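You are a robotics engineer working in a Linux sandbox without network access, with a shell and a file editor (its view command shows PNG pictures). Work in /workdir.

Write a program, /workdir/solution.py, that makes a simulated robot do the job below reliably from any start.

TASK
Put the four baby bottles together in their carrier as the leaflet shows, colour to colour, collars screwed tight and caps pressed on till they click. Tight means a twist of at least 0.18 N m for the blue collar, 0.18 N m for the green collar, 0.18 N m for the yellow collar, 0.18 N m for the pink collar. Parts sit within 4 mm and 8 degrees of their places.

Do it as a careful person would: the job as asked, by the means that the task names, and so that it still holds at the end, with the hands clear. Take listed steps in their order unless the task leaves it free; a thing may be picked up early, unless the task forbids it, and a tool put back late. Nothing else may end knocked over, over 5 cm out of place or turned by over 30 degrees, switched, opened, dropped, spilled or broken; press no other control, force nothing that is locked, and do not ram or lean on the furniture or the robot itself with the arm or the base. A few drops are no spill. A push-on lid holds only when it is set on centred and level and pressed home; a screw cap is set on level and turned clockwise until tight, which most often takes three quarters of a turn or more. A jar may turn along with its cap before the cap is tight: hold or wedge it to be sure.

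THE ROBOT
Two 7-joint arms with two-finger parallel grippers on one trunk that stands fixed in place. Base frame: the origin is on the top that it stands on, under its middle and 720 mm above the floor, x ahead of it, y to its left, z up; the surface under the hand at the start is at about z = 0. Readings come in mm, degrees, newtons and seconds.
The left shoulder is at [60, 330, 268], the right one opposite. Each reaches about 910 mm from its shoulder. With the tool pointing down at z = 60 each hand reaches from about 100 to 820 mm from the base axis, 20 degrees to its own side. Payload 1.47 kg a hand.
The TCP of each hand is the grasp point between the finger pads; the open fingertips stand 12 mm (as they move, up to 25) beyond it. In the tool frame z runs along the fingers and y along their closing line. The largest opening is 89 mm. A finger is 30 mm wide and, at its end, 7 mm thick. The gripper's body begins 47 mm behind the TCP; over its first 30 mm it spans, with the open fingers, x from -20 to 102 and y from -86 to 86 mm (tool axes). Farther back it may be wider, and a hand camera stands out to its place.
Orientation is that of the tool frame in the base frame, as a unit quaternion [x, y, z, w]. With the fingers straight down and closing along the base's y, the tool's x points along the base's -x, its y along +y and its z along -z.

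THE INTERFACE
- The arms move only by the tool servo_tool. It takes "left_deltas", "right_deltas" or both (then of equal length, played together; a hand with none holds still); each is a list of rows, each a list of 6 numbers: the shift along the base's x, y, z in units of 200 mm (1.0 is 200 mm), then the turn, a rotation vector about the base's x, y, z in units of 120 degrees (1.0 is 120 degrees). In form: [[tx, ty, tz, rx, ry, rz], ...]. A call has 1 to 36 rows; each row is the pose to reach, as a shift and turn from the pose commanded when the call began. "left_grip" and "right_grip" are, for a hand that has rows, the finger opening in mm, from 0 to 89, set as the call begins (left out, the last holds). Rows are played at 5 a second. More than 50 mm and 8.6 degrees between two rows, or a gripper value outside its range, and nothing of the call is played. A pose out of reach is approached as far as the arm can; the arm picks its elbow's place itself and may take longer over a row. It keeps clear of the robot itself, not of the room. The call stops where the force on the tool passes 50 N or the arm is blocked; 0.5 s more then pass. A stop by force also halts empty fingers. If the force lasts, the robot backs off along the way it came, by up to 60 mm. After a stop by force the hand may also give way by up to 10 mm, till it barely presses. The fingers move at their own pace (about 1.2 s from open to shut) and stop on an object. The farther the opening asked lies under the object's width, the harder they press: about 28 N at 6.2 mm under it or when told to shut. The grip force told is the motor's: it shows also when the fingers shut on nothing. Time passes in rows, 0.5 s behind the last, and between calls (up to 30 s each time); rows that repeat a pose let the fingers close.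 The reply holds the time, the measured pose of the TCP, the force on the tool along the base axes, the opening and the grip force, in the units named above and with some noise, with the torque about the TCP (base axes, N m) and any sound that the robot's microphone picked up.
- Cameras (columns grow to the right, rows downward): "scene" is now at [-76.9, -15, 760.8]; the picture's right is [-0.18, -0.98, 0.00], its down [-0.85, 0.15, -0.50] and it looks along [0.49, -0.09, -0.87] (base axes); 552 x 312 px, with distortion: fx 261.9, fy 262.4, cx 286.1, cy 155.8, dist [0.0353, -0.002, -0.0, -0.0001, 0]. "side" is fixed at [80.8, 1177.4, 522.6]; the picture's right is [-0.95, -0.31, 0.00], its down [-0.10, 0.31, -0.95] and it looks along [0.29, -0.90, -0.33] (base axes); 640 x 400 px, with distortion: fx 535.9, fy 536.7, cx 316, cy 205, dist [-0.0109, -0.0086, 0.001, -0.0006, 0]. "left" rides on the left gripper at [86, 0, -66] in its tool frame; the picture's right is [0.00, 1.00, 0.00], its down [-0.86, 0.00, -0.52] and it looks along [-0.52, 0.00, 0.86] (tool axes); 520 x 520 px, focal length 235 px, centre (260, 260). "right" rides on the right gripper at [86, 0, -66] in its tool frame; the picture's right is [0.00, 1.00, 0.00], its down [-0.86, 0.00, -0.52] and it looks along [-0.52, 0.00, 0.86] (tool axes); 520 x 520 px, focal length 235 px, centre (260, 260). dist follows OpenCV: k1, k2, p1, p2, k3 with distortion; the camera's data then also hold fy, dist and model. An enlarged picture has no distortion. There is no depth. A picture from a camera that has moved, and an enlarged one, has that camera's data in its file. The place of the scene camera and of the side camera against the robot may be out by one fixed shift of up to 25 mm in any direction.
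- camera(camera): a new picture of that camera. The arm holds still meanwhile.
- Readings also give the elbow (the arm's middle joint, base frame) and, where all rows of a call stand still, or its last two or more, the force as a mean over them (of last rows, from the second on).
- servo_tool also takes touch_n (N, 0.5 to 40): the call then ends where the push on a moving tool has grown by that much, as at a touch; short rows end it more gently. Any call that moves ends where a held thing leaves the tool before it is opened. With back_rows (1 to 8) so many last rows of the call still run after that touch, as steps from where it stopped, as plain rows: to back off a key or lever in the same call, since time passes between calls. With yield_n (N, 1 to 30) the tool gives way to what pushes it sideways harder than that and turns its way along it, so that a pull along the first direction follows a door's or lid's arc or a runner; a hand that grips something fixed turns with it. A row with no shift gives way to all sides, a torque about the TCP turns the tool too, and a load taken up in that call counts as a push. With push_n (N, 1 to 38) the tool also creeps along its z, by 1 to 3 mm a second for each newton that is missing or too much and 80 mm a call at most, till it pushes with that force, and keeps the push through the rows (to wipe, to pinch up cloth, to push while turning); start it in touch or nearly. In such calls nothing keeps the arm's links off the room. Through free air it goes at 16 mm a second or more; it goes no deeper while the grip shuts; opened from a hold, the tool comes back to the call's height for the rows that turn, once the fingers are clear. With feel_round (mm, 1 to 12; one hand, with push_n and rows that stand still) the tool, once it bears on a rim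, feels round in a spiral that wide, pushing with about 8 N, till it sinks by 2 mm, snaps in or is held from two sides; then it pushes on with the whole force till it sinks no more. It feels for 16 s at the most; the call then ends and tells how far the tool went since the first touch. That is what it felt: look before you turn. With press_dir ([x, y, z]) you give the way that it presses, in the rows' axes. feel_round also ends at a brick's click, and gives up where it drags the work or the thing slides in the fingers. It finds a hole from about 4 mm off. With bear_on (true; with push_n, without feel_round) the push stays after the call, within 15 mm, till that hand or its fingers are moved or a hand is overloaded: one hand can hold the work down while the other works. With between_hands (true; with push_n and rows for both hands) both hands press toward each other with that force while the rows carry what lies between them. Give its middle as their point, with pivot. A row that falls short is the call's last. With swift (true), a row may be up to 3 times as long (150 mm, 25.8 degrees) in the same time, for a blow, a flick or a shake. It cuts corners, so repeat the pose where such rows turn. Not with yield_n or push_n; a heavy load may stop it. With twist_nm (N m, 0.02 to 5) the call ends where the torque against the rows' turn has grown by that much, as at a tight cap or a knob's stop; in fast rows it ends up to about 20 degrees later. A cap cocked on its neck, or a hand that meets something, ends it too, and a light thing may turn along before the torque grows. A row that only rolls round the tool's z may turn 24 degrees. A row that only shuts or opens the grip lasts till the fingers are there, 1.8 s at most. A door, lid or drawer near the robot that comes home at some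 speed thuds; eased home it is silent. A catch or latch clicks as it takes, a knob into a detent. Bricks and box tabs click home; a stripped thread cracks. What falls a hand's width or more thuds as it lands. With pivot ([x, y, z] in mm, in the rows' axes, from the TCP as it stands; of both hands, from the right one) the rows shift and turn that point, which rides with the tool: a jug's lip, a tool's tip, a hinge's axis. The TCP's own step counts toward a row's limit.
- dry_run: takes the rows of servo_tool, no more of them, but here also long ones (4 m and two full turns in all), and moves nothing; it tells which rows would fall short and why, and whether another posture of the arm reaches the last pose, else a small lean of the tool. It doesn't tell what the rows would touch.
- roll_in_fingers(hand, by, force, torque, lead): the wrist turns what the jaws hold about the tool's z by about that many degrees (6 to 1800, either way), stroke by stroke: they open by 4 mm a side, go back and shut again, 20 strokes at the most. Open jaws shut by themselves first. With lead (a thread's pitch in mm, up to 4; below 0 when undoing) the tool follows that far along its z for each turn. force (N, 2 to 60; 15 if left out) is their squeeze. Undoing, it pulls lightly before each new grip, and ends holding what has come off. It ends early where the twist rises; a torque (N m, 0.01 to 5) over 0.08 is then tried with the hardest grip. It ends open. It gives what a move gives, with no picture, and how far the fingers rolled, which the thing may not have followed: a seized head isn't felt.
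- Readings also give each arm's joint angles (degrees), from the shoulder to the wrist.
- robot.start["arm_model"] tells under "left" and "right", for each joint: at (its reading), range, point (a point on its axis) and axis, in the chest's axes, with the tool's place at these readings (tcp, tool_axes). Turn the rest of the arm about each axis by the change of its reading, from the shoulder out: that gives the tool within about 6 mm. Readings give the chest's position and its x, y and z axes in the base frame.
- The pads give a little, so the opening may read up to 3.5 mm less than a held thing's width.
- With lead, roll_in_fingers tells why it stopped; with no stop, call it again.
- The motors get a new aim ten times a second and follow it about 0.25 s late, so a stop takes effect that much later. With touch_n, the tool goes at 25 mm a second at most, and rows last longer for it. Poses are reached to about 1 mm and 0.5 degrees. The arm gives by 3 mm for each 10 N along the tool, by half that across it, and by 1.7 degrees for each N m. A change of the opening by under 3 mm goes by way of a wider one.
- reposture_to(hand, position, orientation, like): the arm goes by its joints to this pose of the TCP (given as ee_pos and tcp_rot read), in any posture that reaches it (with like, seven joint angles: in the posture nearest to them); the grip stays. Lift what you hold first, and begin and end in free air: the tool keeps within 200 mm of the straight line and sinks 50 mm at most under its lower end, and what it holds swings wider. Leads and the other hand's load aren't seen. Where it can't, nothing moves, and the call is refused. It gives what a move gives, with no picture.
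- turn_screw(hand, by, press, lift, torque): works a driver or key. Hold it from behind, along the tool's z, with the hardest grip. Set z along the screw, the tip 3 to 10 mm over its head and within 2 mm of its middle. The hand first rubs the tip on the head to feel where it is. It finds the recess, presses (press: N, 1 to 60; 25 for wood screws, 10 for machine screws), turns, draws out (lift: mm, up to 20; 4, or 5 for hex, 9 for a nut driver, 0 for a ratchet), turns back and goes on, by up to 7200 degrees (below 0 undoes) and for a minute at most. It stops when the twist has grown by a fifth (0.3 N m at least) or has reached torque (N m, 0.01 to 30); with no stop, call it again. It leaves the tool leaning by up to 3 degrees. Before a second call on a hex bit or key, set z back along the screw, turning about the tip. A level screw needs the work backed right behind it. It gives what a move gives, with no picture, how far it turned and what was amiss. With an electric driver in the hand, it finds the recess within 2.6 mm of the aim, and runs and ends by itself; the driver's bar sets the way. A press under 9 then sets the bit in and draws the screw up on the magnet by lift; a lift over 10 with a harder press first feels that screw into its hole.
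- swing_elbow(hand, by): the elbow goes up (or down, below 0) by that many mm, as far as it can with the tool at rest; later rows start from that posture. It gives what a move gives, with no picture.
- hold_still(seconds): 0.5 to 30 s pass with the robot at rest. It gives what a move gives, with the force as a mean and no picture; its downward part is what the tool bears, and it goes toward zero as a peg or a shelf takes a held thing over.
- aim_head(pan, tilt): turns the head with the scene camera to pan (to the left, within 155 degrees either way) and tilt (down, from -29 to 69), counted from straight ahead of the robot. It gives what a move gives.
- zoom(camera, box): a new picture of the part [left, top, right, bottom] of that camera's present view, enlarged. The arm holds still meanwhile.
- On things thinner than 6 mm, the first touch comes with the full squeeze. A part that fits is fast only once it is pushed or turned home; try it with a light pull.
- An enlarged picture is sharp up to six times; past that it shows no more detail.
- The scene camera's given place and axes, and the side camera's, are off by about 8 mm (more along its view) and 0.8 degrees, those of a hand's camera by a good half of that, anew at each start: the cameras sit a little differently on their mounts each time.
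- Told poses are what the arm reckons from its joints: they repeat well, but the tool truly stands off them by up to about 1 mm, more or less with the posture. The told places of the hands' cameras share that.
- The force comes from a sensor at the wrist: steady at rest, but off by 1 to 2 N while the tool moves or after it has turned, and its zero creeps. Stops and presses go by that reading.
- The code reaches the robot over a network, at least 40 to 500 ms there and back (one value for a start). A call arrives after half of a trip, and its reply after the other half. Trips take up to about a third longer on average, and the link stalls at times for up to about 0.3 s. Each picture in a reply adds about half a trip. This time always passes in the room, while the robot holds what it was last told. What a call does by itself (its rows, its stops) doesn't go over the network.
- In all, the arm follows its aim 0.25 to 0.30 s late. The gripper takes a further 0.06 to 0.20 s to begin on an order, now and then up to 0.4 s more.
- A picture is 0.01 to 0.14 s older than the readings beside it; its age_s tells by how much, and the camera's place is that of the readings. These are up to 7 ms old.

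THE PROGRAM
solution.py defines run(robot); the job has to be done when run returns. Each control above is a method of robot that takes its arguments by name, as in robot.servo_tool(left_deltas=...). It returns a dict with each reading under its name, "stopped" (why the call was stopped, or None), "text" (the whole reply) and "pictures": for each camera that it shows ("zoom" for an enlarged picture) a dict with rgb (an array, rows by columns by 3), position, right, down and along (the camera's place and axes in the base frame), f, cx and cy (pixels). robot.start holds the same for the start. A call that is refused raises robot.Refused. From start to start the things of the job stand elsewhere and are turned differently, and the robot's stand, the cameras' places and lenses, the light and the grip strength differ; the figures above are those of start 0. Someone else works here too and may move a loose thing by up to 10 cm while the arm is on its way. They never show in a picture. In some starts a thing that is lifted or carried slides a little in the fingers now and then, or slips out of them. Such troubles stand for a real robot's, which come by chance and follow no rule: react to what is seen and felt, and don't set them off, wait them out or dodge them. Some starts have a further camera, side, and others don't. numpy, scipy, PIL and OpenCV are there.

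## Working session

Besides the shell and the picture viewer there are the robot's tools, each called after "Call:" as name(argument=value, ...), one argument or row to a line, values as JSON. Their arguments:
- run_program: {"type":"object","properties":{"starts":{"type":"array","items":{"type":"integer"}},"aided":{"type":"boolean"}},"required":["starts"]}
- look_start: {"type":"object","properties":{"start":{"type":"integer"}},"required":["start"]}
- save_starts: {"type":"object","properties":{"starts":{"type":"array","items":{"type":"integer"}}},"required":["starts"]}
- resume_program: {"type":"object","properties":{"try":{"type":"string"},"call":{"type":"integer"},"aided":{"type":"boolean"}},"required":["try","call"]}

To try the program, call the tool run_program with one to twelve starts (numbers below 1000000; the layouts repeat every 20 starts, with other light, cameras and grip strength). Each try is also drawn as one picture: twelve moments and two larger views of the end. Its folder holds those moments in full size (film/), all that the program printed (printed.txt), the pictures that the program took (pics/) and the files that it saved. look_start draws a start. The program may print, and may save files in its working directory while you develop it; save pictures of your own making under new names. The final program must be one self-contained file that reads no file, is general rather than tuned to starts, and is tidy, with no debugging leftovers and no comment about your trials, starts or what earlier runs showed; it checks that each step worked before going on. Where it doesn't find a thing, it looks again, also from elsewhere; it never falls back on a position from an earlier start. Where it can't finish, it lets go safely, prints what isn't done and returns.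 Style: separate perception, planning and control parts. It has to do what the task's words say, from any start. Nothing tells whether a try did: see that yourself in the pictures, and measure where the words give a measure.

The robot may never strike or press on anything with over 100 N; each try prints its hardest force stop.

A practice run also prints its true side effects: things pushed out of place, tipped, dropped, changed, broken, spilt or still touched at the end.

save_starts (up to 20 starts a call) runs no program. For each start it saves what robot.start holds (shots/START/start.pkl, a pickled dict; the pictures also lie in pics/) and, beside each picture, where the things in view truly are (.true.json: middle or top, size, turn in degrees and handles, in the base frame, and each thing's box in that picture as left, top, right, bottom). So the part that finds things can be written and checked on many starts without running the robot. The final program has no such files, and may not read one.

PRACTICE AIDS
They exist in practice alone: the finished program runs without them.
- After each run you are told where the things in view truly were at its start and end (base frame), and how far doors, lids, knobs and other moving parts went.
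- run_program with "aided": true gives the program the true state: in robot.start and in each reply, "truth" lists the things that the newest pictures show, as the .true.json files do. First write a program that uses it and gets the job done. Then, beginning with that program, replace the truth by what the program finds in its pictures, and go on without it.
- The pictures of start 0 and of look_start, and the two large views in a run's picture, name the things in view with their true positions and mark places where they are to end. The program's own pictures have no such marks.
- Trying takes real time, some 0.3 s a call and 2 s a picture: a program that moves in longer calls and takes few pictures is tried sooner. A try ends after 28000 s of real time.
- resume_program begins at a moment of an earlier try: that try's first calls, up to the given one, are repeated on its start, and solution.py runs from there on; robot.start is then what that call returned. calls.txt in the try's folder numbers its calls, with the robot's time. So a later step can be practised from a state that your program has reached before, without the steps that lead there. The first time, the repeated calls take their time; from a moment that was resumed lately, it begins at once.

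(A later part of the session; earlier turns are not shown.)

```bash
cd /workdir && cat src/a_models.py src/b_fit.py
```

```text
"""Assemble four baby bottles in their carrier: bottles, teats, collars, caps.

Sections: models of the things, perception, planning, control, the job.
Lengths are in mm, angles in degrees, places in the robot's base frame.
"""
from collections import Counter
from contextlib import suppress
from dataclasses import dataclass, field, replace
from functools import cache, cached_property
from itertools import chain as in_turn, groupby, islice, product
from typing import NamedTuple

import cv2
import numpy as np
from scipy import ndimage
from scipy.spatial.transform import Rotation

# ======================================================================================
# Models of the things
# ======================================================================================

UP = np.array([0.0, 0.0, 1.0])
HANDS = ("left", "right")
KINDS = ("bottle", "teat", "collar", "cap")
COLOURS = ("blue", "green", "yellow", "pink")
PAINTS = COLOURS + ("amber",)
GLASS, HOLE, UNPAINTED = len(PAINTS), len(PAINTS) + 1, -1


def unit(v):
    v = np.asarray(v, float)
    return v / np.maximum(np.linalg.norm(v, axis=-1, keepdims=True), 1e-9)


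def angle_between(a, b):
    return float(np.degrees(np.arccos(np.clip(unit(a) @ unit(b), -1, 1))))


def about(axis, degrees):
    """Rotation matrix for a turn about an axis."""
    return Rotation.from_rotvec(unit(axis) * np.radians(degrees)).as_matrix()


def swing(a, b):
    """The smallest rotation that takes direction a to direction b."""
    axis = np.cross(a, b)
    if np.linalg.norm(axis) < 1e-6:
        axis = np.cross(a, np.eye(3)[np.argmin(np.abs(a))])
    return about(axis, angle_between(a, b))


def heading(degrees):
    return np.array([np.cos(np.radians(degrees)), np.sin(np.radians(degrees)), 0.0])


def bearing(direction):
    return float(np.degrees(np.arctan2(direction[1], direction[0])))


def box_distance(points, low, high):
    """Signed distance from points to an axis-aligned box."""
    out = np.maximum(np.asarray(low) - points, points - np.asarray(high))
    return np.linalg.norm(np.maximum(out, 0), axis=-1) + np.minimum(out.max(-1), 0)


class Pose(NamedTuple):
    """Where the tool is and how it is turned."""
    position: np.ndarray
    rotation: np.ndarray

    DOWN = np.diag([-1.0, 1.0, -1.0])

    @staticmethod
    def facing(position, yaw, roll=0.0, pitch=0.0):
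        """The tool pointing down, then leant, then turned about the vertical."""
        lean = Rotation.from_rotvec([roll, pitch, 0], degrees=True).as_matrix()
        return Pose(np.array(position, float), about(UP, yaw) @ lean @ Pose.DOWN)

    @property
    def attitude(self):
        """The yaw, roll and pitch that facing takes."""
        upright = self.rotation @ self.DOWN
        turn = swing(upright[:, 2], UP) @ upright
        roll, pitch, _ = Rotation.from_matrix(turn.T @ upright).as_rotvec(degrees=True)
        return np.array([bearing(turn[:, 0]), roll, pitch])

    def raised(self, height):
        return Pose(self.position + height * UP, self.rotation)

    def backed(self, distance):
        return Pose(self.position - distance * self.rotation[:, 2], self.rotation)

    def apart(self, other):
        """The distance and the angle to another pose."""
        turn = Rotation.from_matrix(other.rotation @ self.rotation.T).magnitude()
        return np.array([np.linalg.norm(other.position - self.position), np.degrees(turn)])

    def toward(self, other, share):
        turn = Rotation.from_matrix(other.rotation @ self.rotation.T) ** share
        return Pose(self.position + share * (other.position - self.position), turn.as_matrix() @ self.rotation)

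    def to_tool(self, body):
        return body.moved(self.rotation.T, -self.position @ self.rotation)

    def to_base(self, body):
        return body.moved(self.rotation, self.position)


@dataclass
class Edges:
    """Points on the edges that a camera should see of a body.

    inward leads from each point onto the painted side, where paint names one."""
    points: np.ndarray
    tangents: np.ndarray
    inward: np.ndarray
    paint: np.ndarray

    def __getitem__(self, keep):
        return Edges(self.points[keep], self.tangents[keep], self.inward[keep], self.paint[keep])

    def moved(self, frame, origin):
        return Edges(self.points @ frame.T + origin, self.tangents @ frame.T, self.inward @ frame.T, self.paint)

    @staticmethod
    def join(pieces):
        return Edges(*(np.concatenate([getattr(p, name) for p in pieces])
                       for name in ("points", "tangents", "inward", "paint")))

    @staticmethod
    def line(start, end, spacing, inward=UP, paint=UNPAINTED):
        run = np.subtract(end, start)
        count = max(2, int(np.linalg.norm(run) / spacing))
        return Edges(start + np.outer((np.arange(count) + 0.5) / count, run), np.tile(unit(run), (count, 1)),
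                     np.tile(inward, (count, 1)), np.full(count, paint))

    @staticmethod
    def polygon(corners, spacing, paint):
        return Edges.join([Edges.line(a, b, spacing, unit(corners.mean(0) - (a + b) / 2), paint)
                           for a, b in zip(corners, np.roll(corners, -1, 0))])

    @staticmethod
    def circle(radius, height, spacing):
        count = max(8, int(2 * np.pi * radius / spacing))
        turn = (np.arange(count) + 0.5) * 2 * np.pi / count
        out = np.stack([np.cos(turn), np.sin(turn), np.zeros(count)], 1)
        return Edges(radius * out + height * UP, np.cross(UP, out), -out, np.full(count, UNPAINTED))


class Shape:
    """A body of revolution, given by (radius, height) pairs from its foot to its top."""

    def __init__(self, profile, painted=None, top_bore=0.0, foot_bore=0.0, bare=UNPAINTED):
        self.profile = np.array([(foot_bore, 0.0), *profile, (top_bore, profile[-1][1])], float)
        self.radius, self.height = self.profile.max(0)
        self.painted = painted or (0.0, self.height)
        self.steps = np.diff(self.profile, axis=0)
        self.normals = unit(self.steps[:, ::-1] * [1, -1])
        middles = self.profile[:-1, 1] + self.steps[:, 1] / 2
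        self.coloured = (middles >= self.painted[0]) & (middles <= self.painted[1])
        self.heights = self.profile[1:-1, 1] + 1e-4 * np.arange(len(profile))
        self.bare = bare
        self.sight_steps = np.geomspace(1.5, self.height + self.radius, 16)

    def radius_at(self, z):
        return np.interp(z, self.heights, self.profile[1:-1, 0])

    def contains(self, points, span=None, skin=0.5):
        low, high = span or (0.0, self.height)
        z = points[..., 2]
        inside = np.hypot(points[..., 0], points[..., 1]) < self.radius_at(z) - skin
        return inside & (z > low + skin) & (z < high - skin)

    def distance(self, points):
        """Signed distance from points, in the shape's frame, to its solid."""
        flat = np.stack([np.hypot(points[:, 0], points[:, 1]), points[:, 2]], -1)
        starts = self.profile[:-1].copy()
        steps = self.steps.copy()
        starts[0, 0], steps[0, 0], steps[-1, 0] = 0.0, self.profile[1, 0], -self.profile[-2, 0]
        offset = flat[:, None] - starts
        along = np.clip((offset * steps).sum(-1) / (steps * steps).sum(-1), 0, 1)
        gap = np.linalg.norm(offset - along[..., None] * steps, axis=-1).min(1)
        return np.where(self.contains(points, skin=0.0), -gap, gap)

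    def surface(self, around=12, spacing=10.0):
        """Points spread over the outside."""
        z = np.union1d(self.heights, np.arange(0, self.height, spacing))
        ring = np.array([heading(a) for a in np.arange(around) * 360 / around])
        return (self.radius_at(z)[:, None, None] * ring + z[:, None, None] * UP).reshape(-1, 3)

    def edges(self, eye, paint, spacing):
        """Outlines and creases as seen from eye, in the shape's frame."""
        edges = Edges.join([self._circles(eye, paint, spacing), self._flanks(eye, paint, spacing)])
        sight = unit(eye - edges.points)[:, None] * self.sight_steps[:, None]
        hidden = self.contains(edges.points[:, None] + sight).any(1)
        backed = self.contains(edges.points[:, None] - sight, self.painted).any(1)
        if self.coloured.all():
            hole = np.abs(np.hypot(*edges.points[:, :2].T)[:, None] - self.profile[[0, -1], 0]).min(1) < 0.01
            edges.paint = np.select([hole, backed], [HOLE, UNPAINTED], edges.paint)
        else:
            rim = np.abs(edges.points[:, 2, None] - self.painted).min(1) < 0.01
            end_on = abs(unit(eye - self.height / 2 * UP)[2]) > 0.97
            edges.paint = np.where((backed & ~rim) | (end_on & (edges.paint == paint)), UNPAINTED, edges.paint)
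        return edges[~hidden]

    @cache
    def _rings(self, spacing):
        """Points round every corner of the profile, with the faces below and above each."""
        rings = [(j, Edges.circle(r, z, spacing)) for j, (r, z) in enumerate(self.profile) if r > 0]
        corner = np.concatenate([np.full(len(ring.points), j) for j, ring in rings])
        return Edges.join([ring for _, ring in rings]), np.clip([corner - 1, corner], 0, len(self.steps) - 1)

    def _circles(self, eye, paint, spacing):
        rings, faces = self._rings(spacing)
        out, sight = -rings.inward, unit(eye - rings.points)
        normals = self.normals[faces]
        lit = normals[..., 0] * (out * sight).sum(1) + normals[..., 1] * sight[:, 2] > 0.03
        (ar, az), (br, bz) = normals.transpose(0, 2, 1)
        coloured = self.coloured[faces]
        free = faces[0] == faces[1]
        sharp = free | (ar * br + az * bz < 0.88) | (coloured[0] != coloured[1])
        outline = (lit[0] != lit[1]) & (ar * bz - az * br > 0)
        shown = lit & ~(free & [faces[0] == 0, faces[0] != 0])
        tinted = shown & coloured
        from_below = np.where(tinted.any(0), tinted[0], shown[0])
        step = unit(np.where(from_below[:, None], -self.steps[faces[0]], self.steps[faces[1]]))
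        paints = np.select([tinted[0] != tinted[1], outline], [paint, self.bare], UNPAINTED)
        return Edges(rings.points, rings.tangents, step[:, :1] * out + step[:, 1:] * UP,
                     paints)[(lit.all(0) & sharp) | outline]

    @cache
    def _meridian(self, spacing):
        """Points along the profile and the face that each lies on."""
        counts = np.round(np.linalg.norm(self.steps, axis=1) / spacing).astype(int)
        faces = np.repeat(np.arange(len(counts)), counts)
        along = np.concatenate([(np.arange(n) + 0.5) / max(n, 1) for n in counts])
        return self.profile[faces] + along[:, None] * self.steps[faces], faces

    def _flanks(self, eye, paint, spacing):
        places, faces = self._meridian(spacing)
        graze = ((places - [0, eye[2]]) * self.normals[faces]).sum(1)
        span = self.normals[faces, 0] * np.hypot(eye[0], eye[1])
        keep = np.tile(np.nonzero(np.abs(graze) < span)[0], 2)
        places, faces = places[keep], faces[keep]
        turn = np.arctan2(eye[1], eye[0]) + np.repeat([-1, 1], len(keep) // 2) * np.arccos(graze[keep] / span[keep])
        out = np.stack([np.cos(turn), np.sin(turn), 0 * turn], 1)
        points, tangents, inward = (flat[:, :1] * out + flat[:, 1:] * UP
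                                    for flat in (places, unit(self.steps[faces]), -self.normals[faces]))
        return Edges(points, tangents, inward, np.where(self.coloured[faces], paint, self.bare))


#SHAPES


@dataclass(eq=False)
class Part:
    """A bottle, teat, collar or cap: where the middle of its foot is and where its axis points."""
    kind: str
    colour: str
    origin: np.ndarray
    axis: np.ndarray = field(default_factory=UP.copy)

    @property
    def name(self):
        return "teat" if self.kind == "teat" else f"{self.colour} {self.kind}"

    @property
    def shape(self):
        return SHAPES[self.kind]

    @cached_property
    def frame(self):
        return swing(UP, self.axis)

    @property
    def middle(self):
        return self.at(self.shape.height / 2)

    @property
    def size(self):
        return np.hypot(self.shape.radius, self.shape.height / 2)

    @property
    def tilt(self):
        return angle_between(self.axis, UP)

    @property
    def lowest(self):
        r, z = self.shape.profile.T
        return self.origin[2] + (z * self.axis[2] - r * np.hypot(*self.axis[:2])).min()

    def at(self, height):
        return self.origin + height * self.axis

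    def moved(self, rotation, shift):
        return replace(self, origin=rotation @ self.origin + shift, axis=rotation @ self.axis)

    def upright(self):
        return replace(self, origin=self.middle - self.shape.height / 2 * UP, axis=UP)

    def pointing(self, axis):
        """The part with another axis, and its paint in the same place."""
        height = np.mean(self.shape.painted)
        return replace(self, origin=self.at(height) - height * axis, axis=axis)

    def raised(self, height):
        return replace(self, origin=self.origin + height * UP)

    def above_table(self):
        return self.raised(max(-self.lowest, 0.0))

    def sits_at(self, seat):
        """Whether the part is where that one is, as nearly as a picture can tell."""
        offset = self.middle - seat.middle
        return np.hypot(*offset[:2]) < 3.5 and abs(offset[2]) < 3.5 and self.tilt < 6

    def surface(self):
        return self.shape.surface() @ self.frame.T + self.origin

    def contains(self, points):
        return self.shape.contains((points - self.origin) @ self.frame)

    def distance(self, points):
        return self.shape.distance((points - self.origin) @ self.frame)

    def edges(self, eye, spacing):
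        frame = self.frame
        return self.shape.edges((eye - self.origin) @ frame, PAINTS.index(self.colour), spacing).moved(frame, self.origin)


@dataclass(eq=False)
class Carrier:
    """The plate with its row of wells; its x runs along the row, its y toward the labels."""
    origin: np.ndarray
    frame: np.ndarray
    colours: tuple

    FLOOR = 8.0
    PITCH = 80.0
    PLATE = np.array([[-165.0, -42.0, 0.0], [165.0, 48.0, 8.0]])
    LABEL = np.array([[-21.8, 34.1, 8.1], [21.8, 34.1, 8.1], [21.8, 44.8, 8.1], [-21.8, 44.8, 8.1]])
    BORE = (26.4, 20.0)
    size = 175.0

    @property
    def middle(self):
        return self.origin + self.FLOOR * UP

    def _slot(self, colour):
        return np.array([(self.colours.index(colour) - 1.5) * self.PITCH, 0.0, self.FLOOR])

    def well(self, colour):
        """The middle of that well's floor."""
        return self.origin + self.frame @ self._slot(colour)

    def moved(self, rotation, shift):
        return replace(self, origin=rotation @ self.origin + shift, frame=rotation @ self.frame)

    def _from_nearest_well(self, points):
        local = (points - self.origin) @ self.frame - self.FLOOR * UP
        local[..., 0] -= (np.clip(np.round(local[..., 0] / self.PITCH + 1.5), 0, 3) - 1.5) * self.PITCH
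        return local

    def contains(self, points):
        return WELL.contains(self._from_nearest_well(points))
< truncated lines 366-489 >
...elf.stacks = {colour: [part.moved(rotation, shift) for part in stack] for colour, stack in self.stacks.items()}
        self.carrier = carrier


def blocked(points, eye, bodies):
    """Which of the points the bodies hide from eye."""
    hidden = np.zeros(len(points), bool)
    sight = unit(eye - points)
    for body in bodies:
        nearest = ((body.middle - points) * sight).sum(1)
        passing = np.linalg.norm(points + nearest[:, None] * sight - body.middle, axis=1)
        ask = (passing < body.size) & (nearest > -body.size) & ~hidden
        if ask.any():
            start = np.maximum(nearest[ask] - body.size, 2.0)
            along = start[:, None] + np.linspace(0, min(2 * body.size, 130), 28)
            hidden[ask] = body.contains(points[ask, None] + along[..., None] * sight[ask, None]).any(1)
    return hidden


def finger_reach(opening):
    """How far the fingertips stand beyond the TCP: they swing forward as they close."""
    return 12 + np.sqrt(55 ** 2 - (35.465 - (88.9 - opening) / 2) ** 2) - 42.04


def gripper_boxes(opening):
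    """The hand as boxes (low corner, high corner) in the tool frame."""
    pad, tip = opening / 2, finger_reach(opening)
    elbow = 66 + 0.23 * opening
    finger = [((-15, pad, tip - 10), (15, pad + 7, tip)),
              ((-15, pad, tip - 38), (15, pad + 13.5, tip - 10)),
              ((-17, pad + 2, tip - 56), (17, pad + 21, tip - 38)),
              ((-19, 15, tip - 66), (19, (pad + 21 + elbow) / 2, tip - 52)),
              ((-19, 15, tip - 96), (19, elbow, tip - 66))]
    mirrored = [((lo[0], -hi[1], lo[2]), (hi[0], -lo[1], hi[2])) for lo, hi in finger]
    body = [((-22, -50, -75), (22, 50, -47)), ((-37, -50, -150), (37, 50, -75)),
            ((-56, -30, -122), (-37, 30, -83)), ((37, -24, -135), (108, 24, -62))]
    return np.array(finger + mirrored + body, float)


# ======================================================================================
# Perception
# ======================================================================================


def soft_step(x, width):
    return np.clip(0.5 + x / (2 * width), 0, 1)


def tones(rgb):
    """Log brightness, redness and yellowness of each pixel."""
    r, g, b = np.log(cv2.GaussianBlur(rgb.astype(np.float32), (0, 0), 0.6) + 6).transpose(2, 0, 1)
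    return np.dstack([(r + g + b) / 3, r - g, (r + g) / 2 - b])


def wood_tone(pictures):
    """The table's colour in a camera's pictures, against which all other colours are judged."""
    chroma = np.concatenate([tones(p["rgb"])[:300:3, ::3, 1:].reshape(-1, 2) for p in pictures])
    red, yellow = chroma.T
    return np.median(chroma[(red > 0.1) & (red < 0.55) & (yellow > 0.25) & (yellow < 0.95)], 0)


def paint_shares(tone):
    """How surely each pixel has each paint or is glass, from its hue against the wood's; last, its lightness."""
    light, red, yellow = tone.transpose(2, 0, 1)
    off_grey = red - 0.52 * yellow
    rich = soft_step(yellow - 0.19, 0.1)
    reddish = soft_step(red - 0.17 * yellow + 0.005, 0.04)
    return np.dstack([
        soft_step(-0.6 * red - 0.8 * yellow - 0.69, 0.13) * soft_step(-yellow - 0.5, 0.08),
        soft_step(-off_grey - 0.22, 0.12) * soft_step(yellow + 0.5, 0.08) * soft_step(-red - 0.2, 0.06),
        rich * (1 - reddish) * soft_step(red + 0.25, 0.05),
        soft_step(off_grey - 0.19, 0.1) * soft_step(-yellow - 0.02, 0.07),
        rich * reddish * soft_step(0.12 + 0.3 * yellow - red, 0.05),
        soft_step(-yellow - 0.22, 0.08) * soft_step(yellow + 0.85, 0.1) * soft_step(0.16 - np.abs(off_grey), 0.05),
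        light / 0.6]).astype(np.float32)


def camera_axes(picture):
    return Rotation.from_matrix(np.array([picture["right"], picture["down"], picture["along"]]).T).as_matrix()


class Lens:
    """One hand's camera: how it rides on the tool, how far it is off that, and its colour cast."""

    def __init__(self, picture, tool):
        position, rotation = tool
        self.place = (np.array(picture["position"]) - position) @ rotation
        self.axes = rotation.T @ camera_axes(picture)
        self.focal, self.width = picture["f"], len(picture["rgb"])
        self.error = np.zeros(6)
        self.wood = wood_tone([picture])

    def on(self, tool):
        """The camera's place and axes for a pose of the tool."""
        position, rotation = tool
        eye = position + rotation @ (self.place + self.axes @ self.error[:3])
        return eye, rotation @ self.axes @ Rotation.from_rotvec(self.error[3:]).as_matrix()

    def frame(self, tool, points):
        """The square of the picture that holds the points."""
        eye, axes = self.on(tool)
        local = (points - eye) @ axes
        pixels = np.clip(self.width / 2 + self.focal * local[:, :2] / np.maximum(local[:, 2:], 1), 0, self.width)
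        half = max(np.ptp(pixels, axis=0).max(), self.width / 6) / 2
        middle = np.clip((pixels.min(0) + pixels.max(0)) / 2, half, self.width - half)
        return [*map(float, middle - half), *map(float, middle + half)]


class View:
    """A picture from a hand camera, with the means to go between it and the room."""

    def __init__(self, picture, lens, tcp, opening):
        self.picture, self.lens, self.opening = picture, lens, opening
        self.tool = (np.array(tcp, float), camera_axes(picture) @ lens.axes.T)
        self.focal = picture["f"]
        self.centre = np.array([picture["cx"], picture["cy"]]) - 0.5
        self.extent = np.array(picture["rgb"].shape[1::-1])
        self.recolour()
        self.remount()

    def recolour(self):
        """Take over the lens's present colour cast."""
        self.tones = tones(self.picture["rgb"])
        self.tones[..., 1:] -= self.lens.wood
        self.paints = paint_shares(self.tones)

    def remount(self):
        """Take over the lens's present correction."""
        self.eye, self.axes = self.lens.on(self.tool)
        self.open = self._unobstructed()

    def _unobstructed(self):
        mask = np.ones(self.extent[::-1], np.uint8)
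        position, rotation = self.tool
        pick = np.array(np.meshgrid([0, 1], [0, 1], [0, 1])).reshape(3, -1).T
        for low, high in gripper_boxes(self.opening)[:-3]:
            corners = np.where(pick, high + 0.7, low - 0.7) @ rotation.T + position
            if self.depth(corners).min() > 3:
                hull = cv2.convexHull(np.clip(self.project(corners), -2e4, 2e4).astype(np.int32))
                cv2.fillConvexPoly(mask, hull, 0)
        return mask

    def depth(self, points):
        return (points - self.eye) @ self.axes[:, 2]

    def project(self, points):
        local = (points - self.eye) @ self.axes
        depth = local[..., 2:]
        return np.where(depth > 1, self.centre + self.focal * local[..., :2] / np.maximum(depth, 1), -1e4)

    def sample(self, image, pixels, smooth=True):
        grid = pixels.reshape(-1, pixels.shape[-2], 2).astype(np.float32)
        mode = cv2.INTER_LINEAR if smooth else cv2.INTER_NEAREST
        return cv2.remap(image, grid, None, mode).reshape(pixels.shape[:-1] + image.shape[2:])

    def sees(self, points):
        return self.sample(self.open, self.project(points), smooth=False) > 0


@dataclass
class Scan:
    """How much like each predicted edge the picture looks, at a row of offsets across it."""
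    view: View
    points: np.ndarray
    gradients: np.ndarray
    offsets: np.ndarray
    response: np.ndarray
    paint: np.ndarray
    contrast: np.ndarray
    inside: np.ndarray

    REACH = 9
    BAND = 2


def scan_edges(view, body, others, step):
    """Search the picture across the body's visible edges, in steps of so many mm."""
    distance = np.linalg.norm(body.middle - view.eye)
    if view.depth(body.middle) < 0.3 * distance:
        return None
    reliance = np.clip(step, 0.3, 1.0)
    step = max(step, 0.6 * view.depth(body.middle) / view.focal)
    edges = body.edges(view.eye, float(np.clip(np.round(2.5 * step), 2.5, 5.0)))
    edges = edges[view.sees(edges.points)]
    edges = edges[~blocked(edges.points, view.eye, others)]
    if len(edges.points) < 8:
        return None
    pixels = view.project(edges.points)
    across = unit(view.project(edges.points + 0.1 * edges.tangents) - pixels)[:, ::-1] * [1, -1]
    inward = ((view.project(edges.points + 0.1 * edges.inward) - pixels) * across).sum(1)
    across *= np.where(inward > 0, -1, 1)[:, None]
    local = (edges.points - view.eye) @ view.axes
    gradients = np.c_[across, -(across * local[:, :2]).sum(1) / local[:, 2]] @ view.axes.T
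    ticks = np.arange(-Scan.REACH - Scan.BAND, Scan.REACH + Scan.BAND + 1) * step
    line = pixels[:, None] + (across * view.focal / local[:, 2:])[:, None] * ticks[:, None]

    def jump(values):
        count, band = 2 * Scan.REACH + 1, Scan.BAND
        return sum(values[:, k:k + count] - values[:, band + 1 + k:band + 1 + k + count] for k in range(band)) / band

    painted = (edges.paint != UNPAINTED) & (edges.paint != GLASS)
    share = np.take_along_axis(view.sample(view.paints, line), edges.paint[:, None, None], 2)[..., 0]
    contrast = np.clip(jump(share), -1, 1) * painted[:, None]
    change = np.linalg.norm(jump(view.sample(view.tones, line)) * [1.0, 2.0, 1.6], axis=2)
    change = change / (change + 0.1 + 0.15 * min(step, 1.0))
    inside = ndimage.uniform_filter1d(share, 3, axis=1)[:, :2 * Scan.REACH + 1].clip(0, 1)
    trust = painted[:, None] * reliance
    response = trust * (change * (0.25 + 0.75 * inside) + 0.8 * contrast) + (1 - trust) * 0.7 * change
    clear = ndimage.minimum_filter1d(view.sample(view.open, line, smooth=False), 2 * Scan.BAND + 1, axis=1)
    response = np.maximum(response, 0) * clear[:, Scan.BAND:-Scan.BAND]
    return Scan(view, edges.points, gradients, ticks[Scan.BAND:-Scan.BAND], response, edges.paint, contrast, inside)


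def match_edges(scan, expected, window):
    """The offset of the best edge near the expected one, and the weight it deserves."""
    step = scan.offsets[1] - scan.offsets[0]
    nearness = np.exp(-0.5 * ((scan.offsets - expected[:, None]) / (window * step)) ** 2)
    padded = np.pad(scan.response, ((0, 0), (1, 1)), constant_values=np.inf)
    peaks = (scan.response >= padded[:, :-2]) & (scan.response > padded[:, 2:])
    rating = scan.response * peaks * nearness
    best = np.clip(rating.argmax(1), 1, len(scan.offsets) - 2)
    rows = np.arange(len(best))
    before, peak, after = (scan.response[rows, best + k] for k in (-1, 0, 1))
    found = scan.offsets[best] + step * np.clip(0.5 * (after - before) / (2 * peak - before - after + 1e-6), -1, 1)
    weight = np.minimum(rating[rows, best], 0.8) / (1 + ((found - expected) / (0.5 * window * step)) ** 2)
    return found, weight / (2.5 * step) ** 2


def solve_edges(scans, jacobians, stiffness, pull):
    """The small motion that lays the predicted edges on the seen ones, against a Gaussian prior."""
    motion = np.zeros(len(pull))
    for window in (7, 5, 3.5, 2.5, 2, 2):
        normal, target = stiffness.copy(), stiffness @ pull
        for scan, jacobian in zip(scans, jacobians):
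            found, weight = match_edges(scan, jacobian @ motion, window)
            normal += (jacobian.T * weight) @ jacobian
            target += (jacobian.T * weight) @ found
        motion = np.linalg.solve(normal, target)
    return motion


def motion_jacobian(scan, pivot):
    return np.c_[scan.gradients, np.cross(scan.points - pivot, scan.gradients)]


def looseness(shift, turn, frame=np.eye(3)):
    """A prior's stiffness from how far (mm, degrees) a body may be off along and about frame's axes."""
    stiffness = np.zeros((6, 6))
    stiffness[:3, :3] = frame / np.broadcast_to(shift, 3) ** 2 @ frame.T
    stiffness[3:, 3:] = frame / np.radians(np.broadcast_to(turn, 3)) ** 2 @ frame.T
    return stiffness


def nudged(body, motion):
    """The body after a small shift and a turn about its middle."""
    rotation = Rotation.from_rotvec(motion[3:]).as_matrix()
    return body.moved(rotation, body.middle + motion[:3] - rotation @ body.middle)


def fit_body(views, body, others, stiffness, steps):
    """Move the body till its edges lie on those in the pictures, searching ever more finely."""
    total = np.zeros(6)
    for step in steps:
        scans = [s for s in (scan_edges(v, body, others, step) for v in views) if s]
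        if not scans:
            break
        motion = solve_edges(scans, [motion_jacobian(s, body.middle) for s in scans], stiffness, -total)
        body = nudged(body, motion)
        total += motion
    return body



SNUG = 0.33


def snugness(view, body, others):
    """How exactly the body's edges lie on those in a close picture."""
    scan = scan_edges(view, body, others, 0.25)
    if not scan:
        return 0.0
    peaks = scan.response >= ndimage.maximum_filter1d(scan.response, 5, axis=1)
    return float((np.minimum(scan.response, 0.55) * peaks * np.exp(-0.5 * (scan.offsets / 0.45) ** 2)).max(1).mean())


def fit_closely(view, guess, others, stiffness):
    """Fit a part to one close picture, starting from many leans and depths, which such a picture tells worst."""
    def rating(part):
        motion = np.r_[part.middle - guess.middle, np.cross(guess.axis, part.axis)]
        return snugness(view, part, others) - 0.006 * min(np.sqrt(motion @ stiffness @ motion), 4)

    def best_near(part, leans, depths, steps, *extra):
        starts = [nudged(part, np.r_[depth * ray, lean * hinge]) for lean, depth in product(leans, depths)]
        return max((fit_body([view], start, others, stiffness, steps) for start in [*starts, *extra]), key=rating)

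    ray, rough = unit(guess.middle - view.eye), (1.2, 0.6, 0.4, 0.3)
    hinge = unit(np.cross(guess.axis, ray)) * np.radians(min(200 / guess.size, 6))
    best = best_near(guess, range(-3, 4), (0, -5, 5), rough, guess.upright())
    for _ in range(2):
        if snugness(view, best, others) < SNUG:
            best = best_near(fit_body([view], best, others, stiffness, (2.5, 1.5)), range(-5, 6), (0, -8, 8), rough, best)
    return best_near(best, (-0.4, 0, 0.4), (0, -2, 2), (0.4, 0.3, 0.2, 0.2))


ALL_WAYS = [UP, -UP] + [about(heading(360 * k / count), tilt) @ UP
                        for tilt, count in ((50, 8), (88, 12), (115, 10)) for k in range(count)]


def fit_any_way(view, guess, others, stiffness):
    """Fit a part to one close picture, whichever way it points; the guess has the benefit of the doubt."""
    def promise(part):
        return snugness(view, part, others) + 0.15 * weigh([view], part, others, 1.0).score

    first = fit_closely(view, guess, others, stiffness)
    turned = [fit_body([view], first.pointing(axis), others, looseness(8, 15), (2.5, 1.5, 0.8, 0.5)) for axis in ALL_WAYS]
    starts = [first.pointing(-first.axis), *sorted(turned, key=promise)[-3:]]
    rivals = [fit_closely(view, start, others, stiffness) for start in starts]
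    return max([first, *rivals], key=lambda part: snugness(view, part, others) + 0.025 * (part is first))
```

```bash
cd /workdir && sed -n 360,492p src/a_models.py; cat src/shapes.txt
```

```text
        local = (points - self.origin) @ self.frame - self.FLOOR * UP
        local[..., 0] -= (np.clip(np.round(local[..., 0] / self.PITCH + 1.5), 0, 3) - 1.5) * self.PITCH
        return local

    def contains(self, points):
        return WELL.contains(self._from_nearest_well(points))

    def distance(self, points):
        plate = box_distance((points - self.origin) @ self.frame, *self.PLATE)
        return np.minimum(plate, WELL.distance(self._from_nearest_well(points)))

    def edges(self, eye, spacing):
        local = (eye - self.origin) @ self.frame
        pieces = []
        for colour in self.colours:
            slot, paint = self._slot(colour), PAINTS.index(colour)
            ring = WELL.edges(local - slot, paint, spacing)
            pieces.append(ring[ring.paint != UNPAINTED].moved(np.eye(3), slot))
            pieces.append(Edges.polygon(self.LABEL + [slot[0], 0, 0], spacing, paint))
        edges = Edges.join(pieces).moved(self.frame, self.origin)
        bores = [Edges.circle(*self.BORE, spacing).moved(self.frame, self.well(colour)) for colour in self.colours]
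        return Edges.join([edges[~blocked(edges.points, eye, [self])], *bores])


@dataclass(eq=False)
class Leaflet:
    """The leaflet on its stand, with the wall and the window behind it.

    origin is the middle of its foot; x leads to the wall."""
    origin: np.ndarray
    frame: np.ndarray

    HALF_WIDTH = 210.0
    size = np.inf
    SLOPE = np.array([np.sin(np.radians(28)), 0.0, np.cos(np.radians(28))])
    BOXES = (((190, -2e3, -1e3), (2e3, 2e3, 2e3)), ((160, -2e3, 0), (2e3, -230, 2e3)), ((112, -2e3, 0), (2e3, -230, 40)))

    @property
    def middle(self):
        return self.origin

    def moved(self, rotation, shift):
        return replace(self, origin=rotation @ self.origin + shift, frame=rotation @ self.frame)

    def distance(self, points):
        local = (points - self.origin) @ self.frame
        block = box_distance(local, (0, -self.HALF_WIDTH, -50), (400, self.HALF_WIDTH, 280))
        board = np.maximum(block, local @ np.cross(self.SLOPE, [0, 1, 0]))
        return np.min([board] + [box_distance(local, *box) for box in self.BOXES], axis=0)

    def edges(self, eye, spacing):
        corners = np.outer([-1, 1], [0, self.HALF_WIDTH, 0])
        lines = [Edges.line(*corners, 2 * spacing)] + [Edges.line(c, c + 250 * self.SLOPE, 2 * spacing) for c in corners]
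        return Edges.join(lines).moved(self.frame, self.origin)


@dataclass
class Trunk:
    """What one hand must avoid of the robot: the head's post, both arms' columns, the other arm's shoulder."""
    hand: str

    COLUMNS = np.array([[60.0, 330.0], [60.0, -330.0]])
    middle, size = np.zeros(3), np.inf

    @staticmethod
    def post_distance(points):
        return np.minimum(box_distance(points, (-110, -45, -50), (65, 45, 135)),
                          box_distance(points, (-140, -22, -50), (25, 22, 900)))

    def distance(self, points):
        columns = np.linalg.norm(points[:, None, :2] - self.COLUMNS, axis=2)
        shoulder = np.maximum(columns[:, 1 - HANDS.index(self.hand)] - 135, 170 - points[:, 2])
        return np.min([self.post_distance(points), columns.min(1) - 62, shoulder], axis=0)


@dataclass
class Table:
    """What is known to be on the table."""
    carrier: Carrier = None
    leaflet: Leaflet = None
    ground: "Ground" = None
    loose: list = field(default_factory=list)
    stacks: dict = field(default_factory=lambda: {colour: [] for colour in COLOURS})
    done: set = field(default_factory=set)

    SEATS = {"bottle": 0.0, "teat": 103.0, "collar": 104.0, "cap": 111.5}
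    HOME = {"bottle": 0.0, "teat": 103.0, "collar": 97.5, "cap": 110.0}

    @staticmethod
    def sort(kind, colour):
        """The kind and the paint of the part that a bottle of that colour takes."""
        return kind, "amber" if kind == "teat" else colour

    def parts(self):
        return self.loose + [part for stack in self.stacks.values() for part in stack]

    def things(self, *but):
        return [thing for thing in [self.carrier] + self.parts() if thing and thing not in but]

    def fixtures(self, hand):
        return [Trunk(hand)] + ([self.leaflet] if self.leaflet else [])

    def missing(self):
        """The sorts of the parts whose places are not known."""
        sorts = [self.sort(kind, colour) for kind in KINDS for colour in COLOURS]
        for part in self.parts():
            sorts.remove((part.kind, part.colour))
        return sorts

    def seat(self, kind, colour):
        """The part as it stands when it has just been set in its place."""
        stack = self.stacks[colour]
        foot = stack[0].origin if stack else self.carrier.well(colour)
        return Part(*self.sort(kind, colour), foot + self.SEATS[kind] * UP)

    def settle(self, kind, colour):
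        """Note that the part is right home."""
        stack = self.stacks[colour]
        stack[-1] = replace(stack[-1], origin=stack[0].origin + self.HOME[kind] * UP)
        self.done.add((kind, colour))

    def unseat(self, colour):
        """Note that the top part of that stack is no longer there."""
        self.done.discard((self.stacks[colour].pop().kind, colour))

    def move_carrier(self, carrier):
        """Take over a new place of the carrier, with all that stands in it."""
        rotation = carrier.frame @ self.carrier.frame.T
        shift = carrier.origin - rotation @ self.carrier.origin
        self.stacks = {colour: [part.moved(rotation, shift) for part in stack] for colour, stack in self.stacks.items()}
        self.carrier = carrier


SHAPES = {
    "bottle": Shape([(23.5, 0), (25.5, 3), (25.5, 76.5), (24.0, 76.5), (24.0, 79), (22.6, 84), (17.0, 93.5), (17.2, 110)],
                    painted=(0, 76.5), top_bore=15.3, foot_bore=20.5, bare=GLASS),
    "teat": Shape([(12.1, 0), (14.5, 3), (14.5, 7), (17.5, 7), (17.5, 10), (13.2, 10), (13.2, 19), (11.6, 24), (8.8, 27.3),
                   (5.7, 29.3), (4.9, 35), (5.7, 38.5), (5.0, 41.3), (1.5, 43.7)]),
    "collar": Shape([(24.6, 0), (24.6, 12), (21.5, 12), (21.5, 17.9), (20.4, 19)], top_bore=14.3, foot_bore=20.0),
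    "cap": Shape([(24.65, 0), (24.75, 26.4), (22.05, 38), (15.9, 46)], foot_bore=22.0),
}
WELL = Shape([(31.0, 0), (31.0, 8.3), (31.0, 19.1), (31.0, 22)], painted=(8.3, 19.1), top_bore=28.4)
```

```bash
cd /workdir && cat src/c_find.py src/d_find.py
```

```text
class TableGrid:
    """Cells over the part of the table that the arms can reach."""
    CELL = 4.0
    X = np.arange(-120.0, 800.0, CELL)
    Y = np.arange(-900.0, 860.0, CELL)

    @classmethod
    def points(cls, height):
        x, y = np.meshgrid(cls.X, cls.Y, indexing="ij")
        return np.dstack([x, y, np.full_like(x, height)])

    @classmethod
    def mosaic(cls, views, layer, height):
        """An image layer of the views, laid on a level plane and averaged over those that see each cell."""
        points = cls.points(height)
        total, count = 0.0, 1e-6
        for view in views:
            pixels = view.project(points)
            steepness = unit(view.eye - points)[..., 2]
            weight = view.sample(view.open, pixels, smooth=False) * np.clip(steepness, 0, 0.8) ** 3
            total, count = total + view.sample(layer(view), pixels) * weight[..., None], count + weight
        return total / count[..., None]

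    @classmethod
    def peaks(cls, image, height, least, most):
        image = cv2.GaussianBlur(image.astype(np.float32), (0, 0), 1.8)
        rows, columns = np.nonzero((image == ndimage.maximum_filter(image, 9)) & (image > least))
        order = np.argsort(-image[rows, columns])[:most]
        return [np.array([cls.X[rows[k]], cls.Y[columns[k]], height]) for k in order]

    @classmethod
    def lookup(cls, image, points):
        rows = np.clip(np.round((points[..., 0] - cls.X[0]) / cls.CELL).astype(int), 0, len(cls.X) - 1)
        columns = np.clip(np.round((points[..., 1] - cls.Y[0]) / cls.CELL).astype(int), 0, len(cls.Y) - 1)
        return image[rows, columns]


@dataclass
class Evidence:
    """How well a body's edges agree with the pictures.

    outline: how cleanly its paint ends where it should, and how much of its glass is there;
    creases: the share of its other edges that are there; points: how much outline was in sight."""
    outline: float = 0.0
    creases: float = 0.0
    points: int = 0

    @property
    def score(self):
        return 0.85 * self.outline + 0.15 * self.creases


def weigh(views, body, others, step):
    scans = [s for s in (scan_edges(v, body, others, step) for v in views) if s]
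    if not scans:
        return Evidence()
    paint, contrast, inside, response = (np.concatenate([getattr(s, name) for s in scans])
                                         for name in ("paint", "contrast", "inside", "response"))
    near = slice(Scan.REACH - 1, Scan.REACH + 2)
    outline = np.where(paint == GLASS, inside[:, Scan.REACH - 1], contrast[:, near].max(1))[paint != UNPAINTED]
    sharp = (response[:, near].max(1) > 0.1) & (np.abs(response[:, 5:-5].argmax(1) + 5 - Scan.REACH) <= 1)
    creases = sharp[(paint == UNPAINTED) | (paint == GLASS)]
    return Evidence(float(outline.sum() / (len(outline) + 3)), float((creases.sum() + 2) / (len(creases) + 4)), len(outline))


ON_TABLE = looseness([20, 20, 0.05], [0.05, 0.05, 10])


def guess_carriers(view):
    """Places where the picture shows four differently coloured labels in a row."""
    paints = TableGrid.mosaic([view], lambda v: v.paints, Carrier.FLOOR)[..., :4].astype(np.float32)
    blurred = cv2.GaussianBlur(paints, (0, 0), 1.0)
    spots = [p for k in range(4) for p in TableGrid.peaks(paints[..., k], Carrier.FLOOR, 0.2, 25)]
    for first in spots:
        for second in spots:
            gaps = np.linalg.norm(second - first) / Carrier.PITCH
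            if abs(gaps - 3) > 0.3:
                continue
            row, middle = unit(second - first), (first + second) / 2
            shares = TableGrid.lookup(blurred, middle + np.outer(np.arange(-1.5, 2) * Carrier.PITCH, row))
            if len(set(shares.argmax(1))) == 4 and shares.max(1).min() > 0.25:
                frame = np.c_[row, np.cross(UP, row), UP]
                yield Carrier(middle - frame @ Carrier.LABEL.mean(0), frame, tuple(COLOURS[k] for k in shares.argmax(1)))


def find_carrier(views):
    """The carrier as most of the pictures have it, or None."""
    found = []
    for view in views:
        for guess in guess_carriers(view):
            carrier = fit_body([view], guess, (), looseness([20, 20, 4], [0.5, 0.5, 10]), (2.0, 1.5, 1.0))
            evidence = weigh([view], carrier, (), 2.0)
            found.append((carrier, max(evidence.score - 0.25, 0) ** 2 * evidence.points))

    def votes(entry):
        return entry[1] + sum(vote for other, vote in found if np.linalg.norm(other.origin - entry[0].origin) < 30)

    best = max(found, key=votes, default=None)
    if best is None or votes(best) == 0:
        return None
    row = unit(best[0].frame[:, 0] * [1, 1, 0])
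    return replace(best[0], origin=best[0].origin * [1, 1, 0], frame=np.c_[row, np.cross(UP, row), UP])


def calibrate(views, carrier, others):
    """Correct the cameras' mounts, and the carrier's place, from pictures of it taken from several sides."""
    lenses = list({id(v.lens): v.lens for v in views}.values())
    stiffness = np.zeros((6 + 6 * len(lenses),) * 2)
    stiffness[:6, :6] = ON_TABLE
    for k in range(6, len(stiffness), 6):
        stiffness[k:k + 6, k:k + 6] = looseness([4, 4, 8], 0.5)
    for step in (2.0, 1.4, 1.0, 0.6, 0.4, 0.4):
        scans = [s for s in (scan_edges(v, carrier, others, step) for v in views) if s]
        jacobians = []
        for scan in scans:
            view = scan.view
            column = 6 + 6 * [id(lens) for lens in lenses].index(id(view.lens))
            jacobian = np.zeros((len(scan.points), len(stiffness)))
            jacobian[:, :6] = motion_jacobian(scan, carrier.middle)
            jacobian[:, column:column + 6] = -motion_jacobian(scan, view.eye) @ np.kron(np.eye(2), view.axes)
            jacobians.append(jacobian)
        motion = solve_edges(scans, jacobians, stiffness, -np.r_[np.zeros(6), *[lens.error for lens in lenses]])
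        carrier = nudged(carrier, motion[:6])
        for lens, change in zip(lenses, motion[6:].reshape(-1, 6)):
            lens.error = lens.error + change
        for view in views:
            view.remount()
    return carrier



class Ground:
    """What covers the table: bare wood, a mat, or cloth."""
    MAT, CLOTH = 8.0, 25.0

    def __init__(self, views):
        def layers(view):
            red, yellow = view.tones[..., 1], view.tones[..., 2]
            wood = (np.abs(red - 0.3 * yellow) < 0.09) & (np.abs(yellow) < 0.25)
            return np.dstack([wood, red - 0.3 * yellow > 0.25, yellow < -0.35]).astype(np.float32)

        def patches(mask, size):
            kernel = cv2.getStructuringElement(cv2.MORPH_ELLIPSE, (size, size))
            mask = cv2.morphologyEx(mask.astype(np.uint8), cv2.MORPH_CLOSE, np.ones((5, 5), np.uint8))
            labels, _ = ndimage.label(mask)
            return np.isin(labels, labels[cv2.erode(mask, kernel) > 0]) & (mask > 0)

        self.wood, red, grey = TableGrid.mosaic(views, layers, 0.0).transpose(2, 0, 1)
        self.heights = np.maximum(self.MAT * patches(grey > 0.6, 25), self.CLOTH * patches(red > 0.5, 19))

    def height(self, points):
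        return TableGrid.lookup(self.heights, points)

    def bare_places(self, room):
        """Points well away from the table's edges with that many mm of bare wood all round."""
        free = ndimage.distance_transform_edt(self.wood > 0.6) * TableGrid.CELL > room
        top = cv2.fillConvexPoly(np.zeros(free.shape, np.uint8), cv2.convexHull(np.argwhere(free.T).astype(np.int32)), 1)
        free &= ndimage.distance_transform_edt(np.pad(top, 1))[1:-1, 1:-1] * TableGrid.CELL > 70
        return TableGrid.points(0.0)[::6, ::6][free[::6, ::6]]


def find_leaflet(views, ground):
    """The leaflet: a wide, deep patch that is not wood, with wood before it and to both sides."""
    x, y = np.meshgrid(*[np.arange(-260, 261, TableGrid.CELL)] * 2, indexing="ij")
    half = Leaflet.HALF_WIDTH
    zones = ((x < 0) & (x > -20) & (abs(y) < half), (x > 0) & (x < 130) & (abs(y) < half),
             (x > 0) & (x < 20) & (abs(y) < half), (x > 0) & (x < 30) & (abs(y) > half) & (abs(y) < half + 24))
    template = sum(weight * zone / zone.sum() for weight, zone in zip((1, -1, -1, 1), zones))
    match = cv2.filter2D(ground.wood, -1, template)
    foot = TableGrid.points(0.0)[np.unravel_index(match.argmax(), match.shape)]
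    return fit_body(views, Leaflet(foot, np.eye(3)), (), ON_TABLE, (2.0, 1.2))


def best_views(views, point, count):
    """Pictures that show a place large and from different sides."""
    seeing = [v for v in views if v.sees(point + np.array([[0, 0, -12], [0, 0, 12]])).any()]
    chosen = []

    def worth(view):
        novelty = min([angle_between(view.eye - point, v.eye - point) for v in chosen] + [30])
        return (novelty + 5) * view.focal / np.linalg.norm(point - view.eye)

    while seeing and len(chosen) < count:
        chosen.append(max(seeing, key=worth))
        seeing.remove(chosen[-1])
    return chosen


@dataclass
class Sighting:
    part: Part
    score: float


UNUSUAL = ((0, 12, 25, 65, 80, 110, 125, 160, 175), (0, 0.02, 0.14, 0.14, 0.06, 0.06, 0.14, 0.14, 0.06))


def sight(views, guess, others, stiffness, steps=(3.0, 2.0, 1.2)):
    """Fit a guessed part to the pictures and tell how well it then agrees with them."""
    views = best_views(views, guess.middle, 4)
    part = fit_body(views, guess, others, stiffness, steps)
    evidence = weigh(views, part, others, 1.5)
    sunk, afloat = max(-3 - part.lowest, 0), max(part.lowest - 12, 0)
    doubt = 0.02 * sunk + min(0.01 * afloat, 0.1) + np.interp(part.tilt, *UNUSUAL)
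    return Sighting(part.above_table(), evidence.score * min(1.0, evidence.points / 25) - doubt)


def overlapping(a, b):
    core = a.origin + np.outer(np.linspace(0.15, 0.85, 5) * a.shape.height, a.axis)
    return b.distance(core).min() < 0.4 * a.shape.radius


class PartSearch:
    """Looks in pictures for some of the parts, beside the things whose places are known."""
    STANDING = [UP, -UP]
    FALLEN = STANDING + [heading(a) for a in range(0, 360, 30)] + [unit(heading(a) + UP) for a in range(0, 360, 45)]
    SURE, LEAST = 0.55, 0.28

    def __init__(self, views, ground, known, allowed):
        self.views, self.ground, self.known = views, ground, list(known)
        self.spots = {colour: [] for colour in PAINTS}
        for height in (20.0, 45.0):
            mosaic = TableGrid.mosaic(views, lambda v: v.paints, height)
            for k, colour in enumerate(PAINTS):
                for spot in TableGrid.peaks(mosaic[..., k], height, 0.12, 40):
                    if allowed(spot) and all(np.linalg.norm((spot - s)[:2]) > 14 for s in self.spots[colour]):
                        self.spots[colour].append(spot)

    def find(self, wanted, guesses=()):
        """Sightings of the wanted parts, which are given as (kind, colour); guesses are tried besides the spots."""
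        sightings = [sight(self.views, guess, self.known, looseness(6, 12)) for guess in guesses]
        sightings += self._try(set(wanted), self.STANDING, looseness([15, 15, 0.7], 1.0), self.known, 10)
        sure = [s.part for s in self._choose(sightings, wanted) if s.score > self.SURE]
        missing = {w for w in wanted if wanted.count(w) > sum((p.kind, p.colour) == w for p in sure)}
        sightings += self._try(missing, self.FALLEN, looseness([15, 15, 3], 12.0), self.known + sure, 4)
        parts = [s.part for s in self._choose(sightings, wanted)]
        return [sight(self.views, p, self.known + [o for o in parts if o is not p], looseness(2.0, 3.0), (1.2, 0.3))
                for p in parts]

    def _resting(self, kind, colour, spot, axis):
        """A part with that axis on the table or on the carrier, with the middle of its paint over spot."""
        part = Part(kind, colour, spot - np.mean(SHAPES[kind].painted) * axis, axis)
        part = part.raised(min(self.ground.height(spot), Ground.MAT) - part.lowest)
        for carrier in (body for body in self.known if isinstance(body, Carrier)):
            while carrier.distance(part.surface()).min() < -2:
                part = part.raised(4)
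        return part

    def _try(self, sorts, axes, stiffness, others, most):
        parts = [o for o in others if isinstance(o, Part)]
        sightings = []
        for kind, colour in sorts:
            spots = [s for s in self.spots[colour] if all(p.distance(s[None])[0] > 8 for p in parts)]
            for spot in spots[:most]:
                rough = [sight(self.views, self._resting(kind, colour, spot, axis), others, stiffness, (3.5,))
                         for axis in axes]
                likely = [s.part for s in sorted(rough, key=lambda s: -s.score)[:3] if s.score > 0.08]
                fine = [sight(self.views, part, others, stiffness) for part in likely]
                sightings += fine + [sight(self.views, s.part.pointing(-s.part.axis), others, stiffness)
                                     for s in fine if abs(s.part.tilt - 90) < 20]
        return sightings

    def _choose(self, sightings, wanted):
        """The set of sightings that explains the pictures best with no two parts in one place."""
        def best(pool, kinds):
            if not pool:
                return []
            first, rest = pool[0], pool[1:]
            options = [best(rest, kinds)]
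            if first.part.kind in kinds:
                apart = [s for s in rest if not overlapping(s.part, first.part)]
                at = kinds.index(first.part.kind)
                options.append([first] + best(apart, kinds[:at] + kinds[at + 1:]))
            return max(options, key=lambda option: sum(s.score - self.LEAST for s in option))

        chosen = []
        for colour in PAINTS:
            pool, taken = [], [k for k in self.known if isinstance(k, Part)] + [s.part for s in chosen]
            for sighting in sorted(sightings, key=lambda s: -s.score):
                part = sighting.part
                rivals = taken + [s.part for s in pool if s.part.kind == part.kind]
                if part.colour == colour and sighting.score > self.LEAST and not any(overlapping(part, r) for r in rivals):
                    pool.append(sighting)
            chosen += best(pool[:9], [kind for kind, paint in wanted if paint == colour])
        return chosen
```

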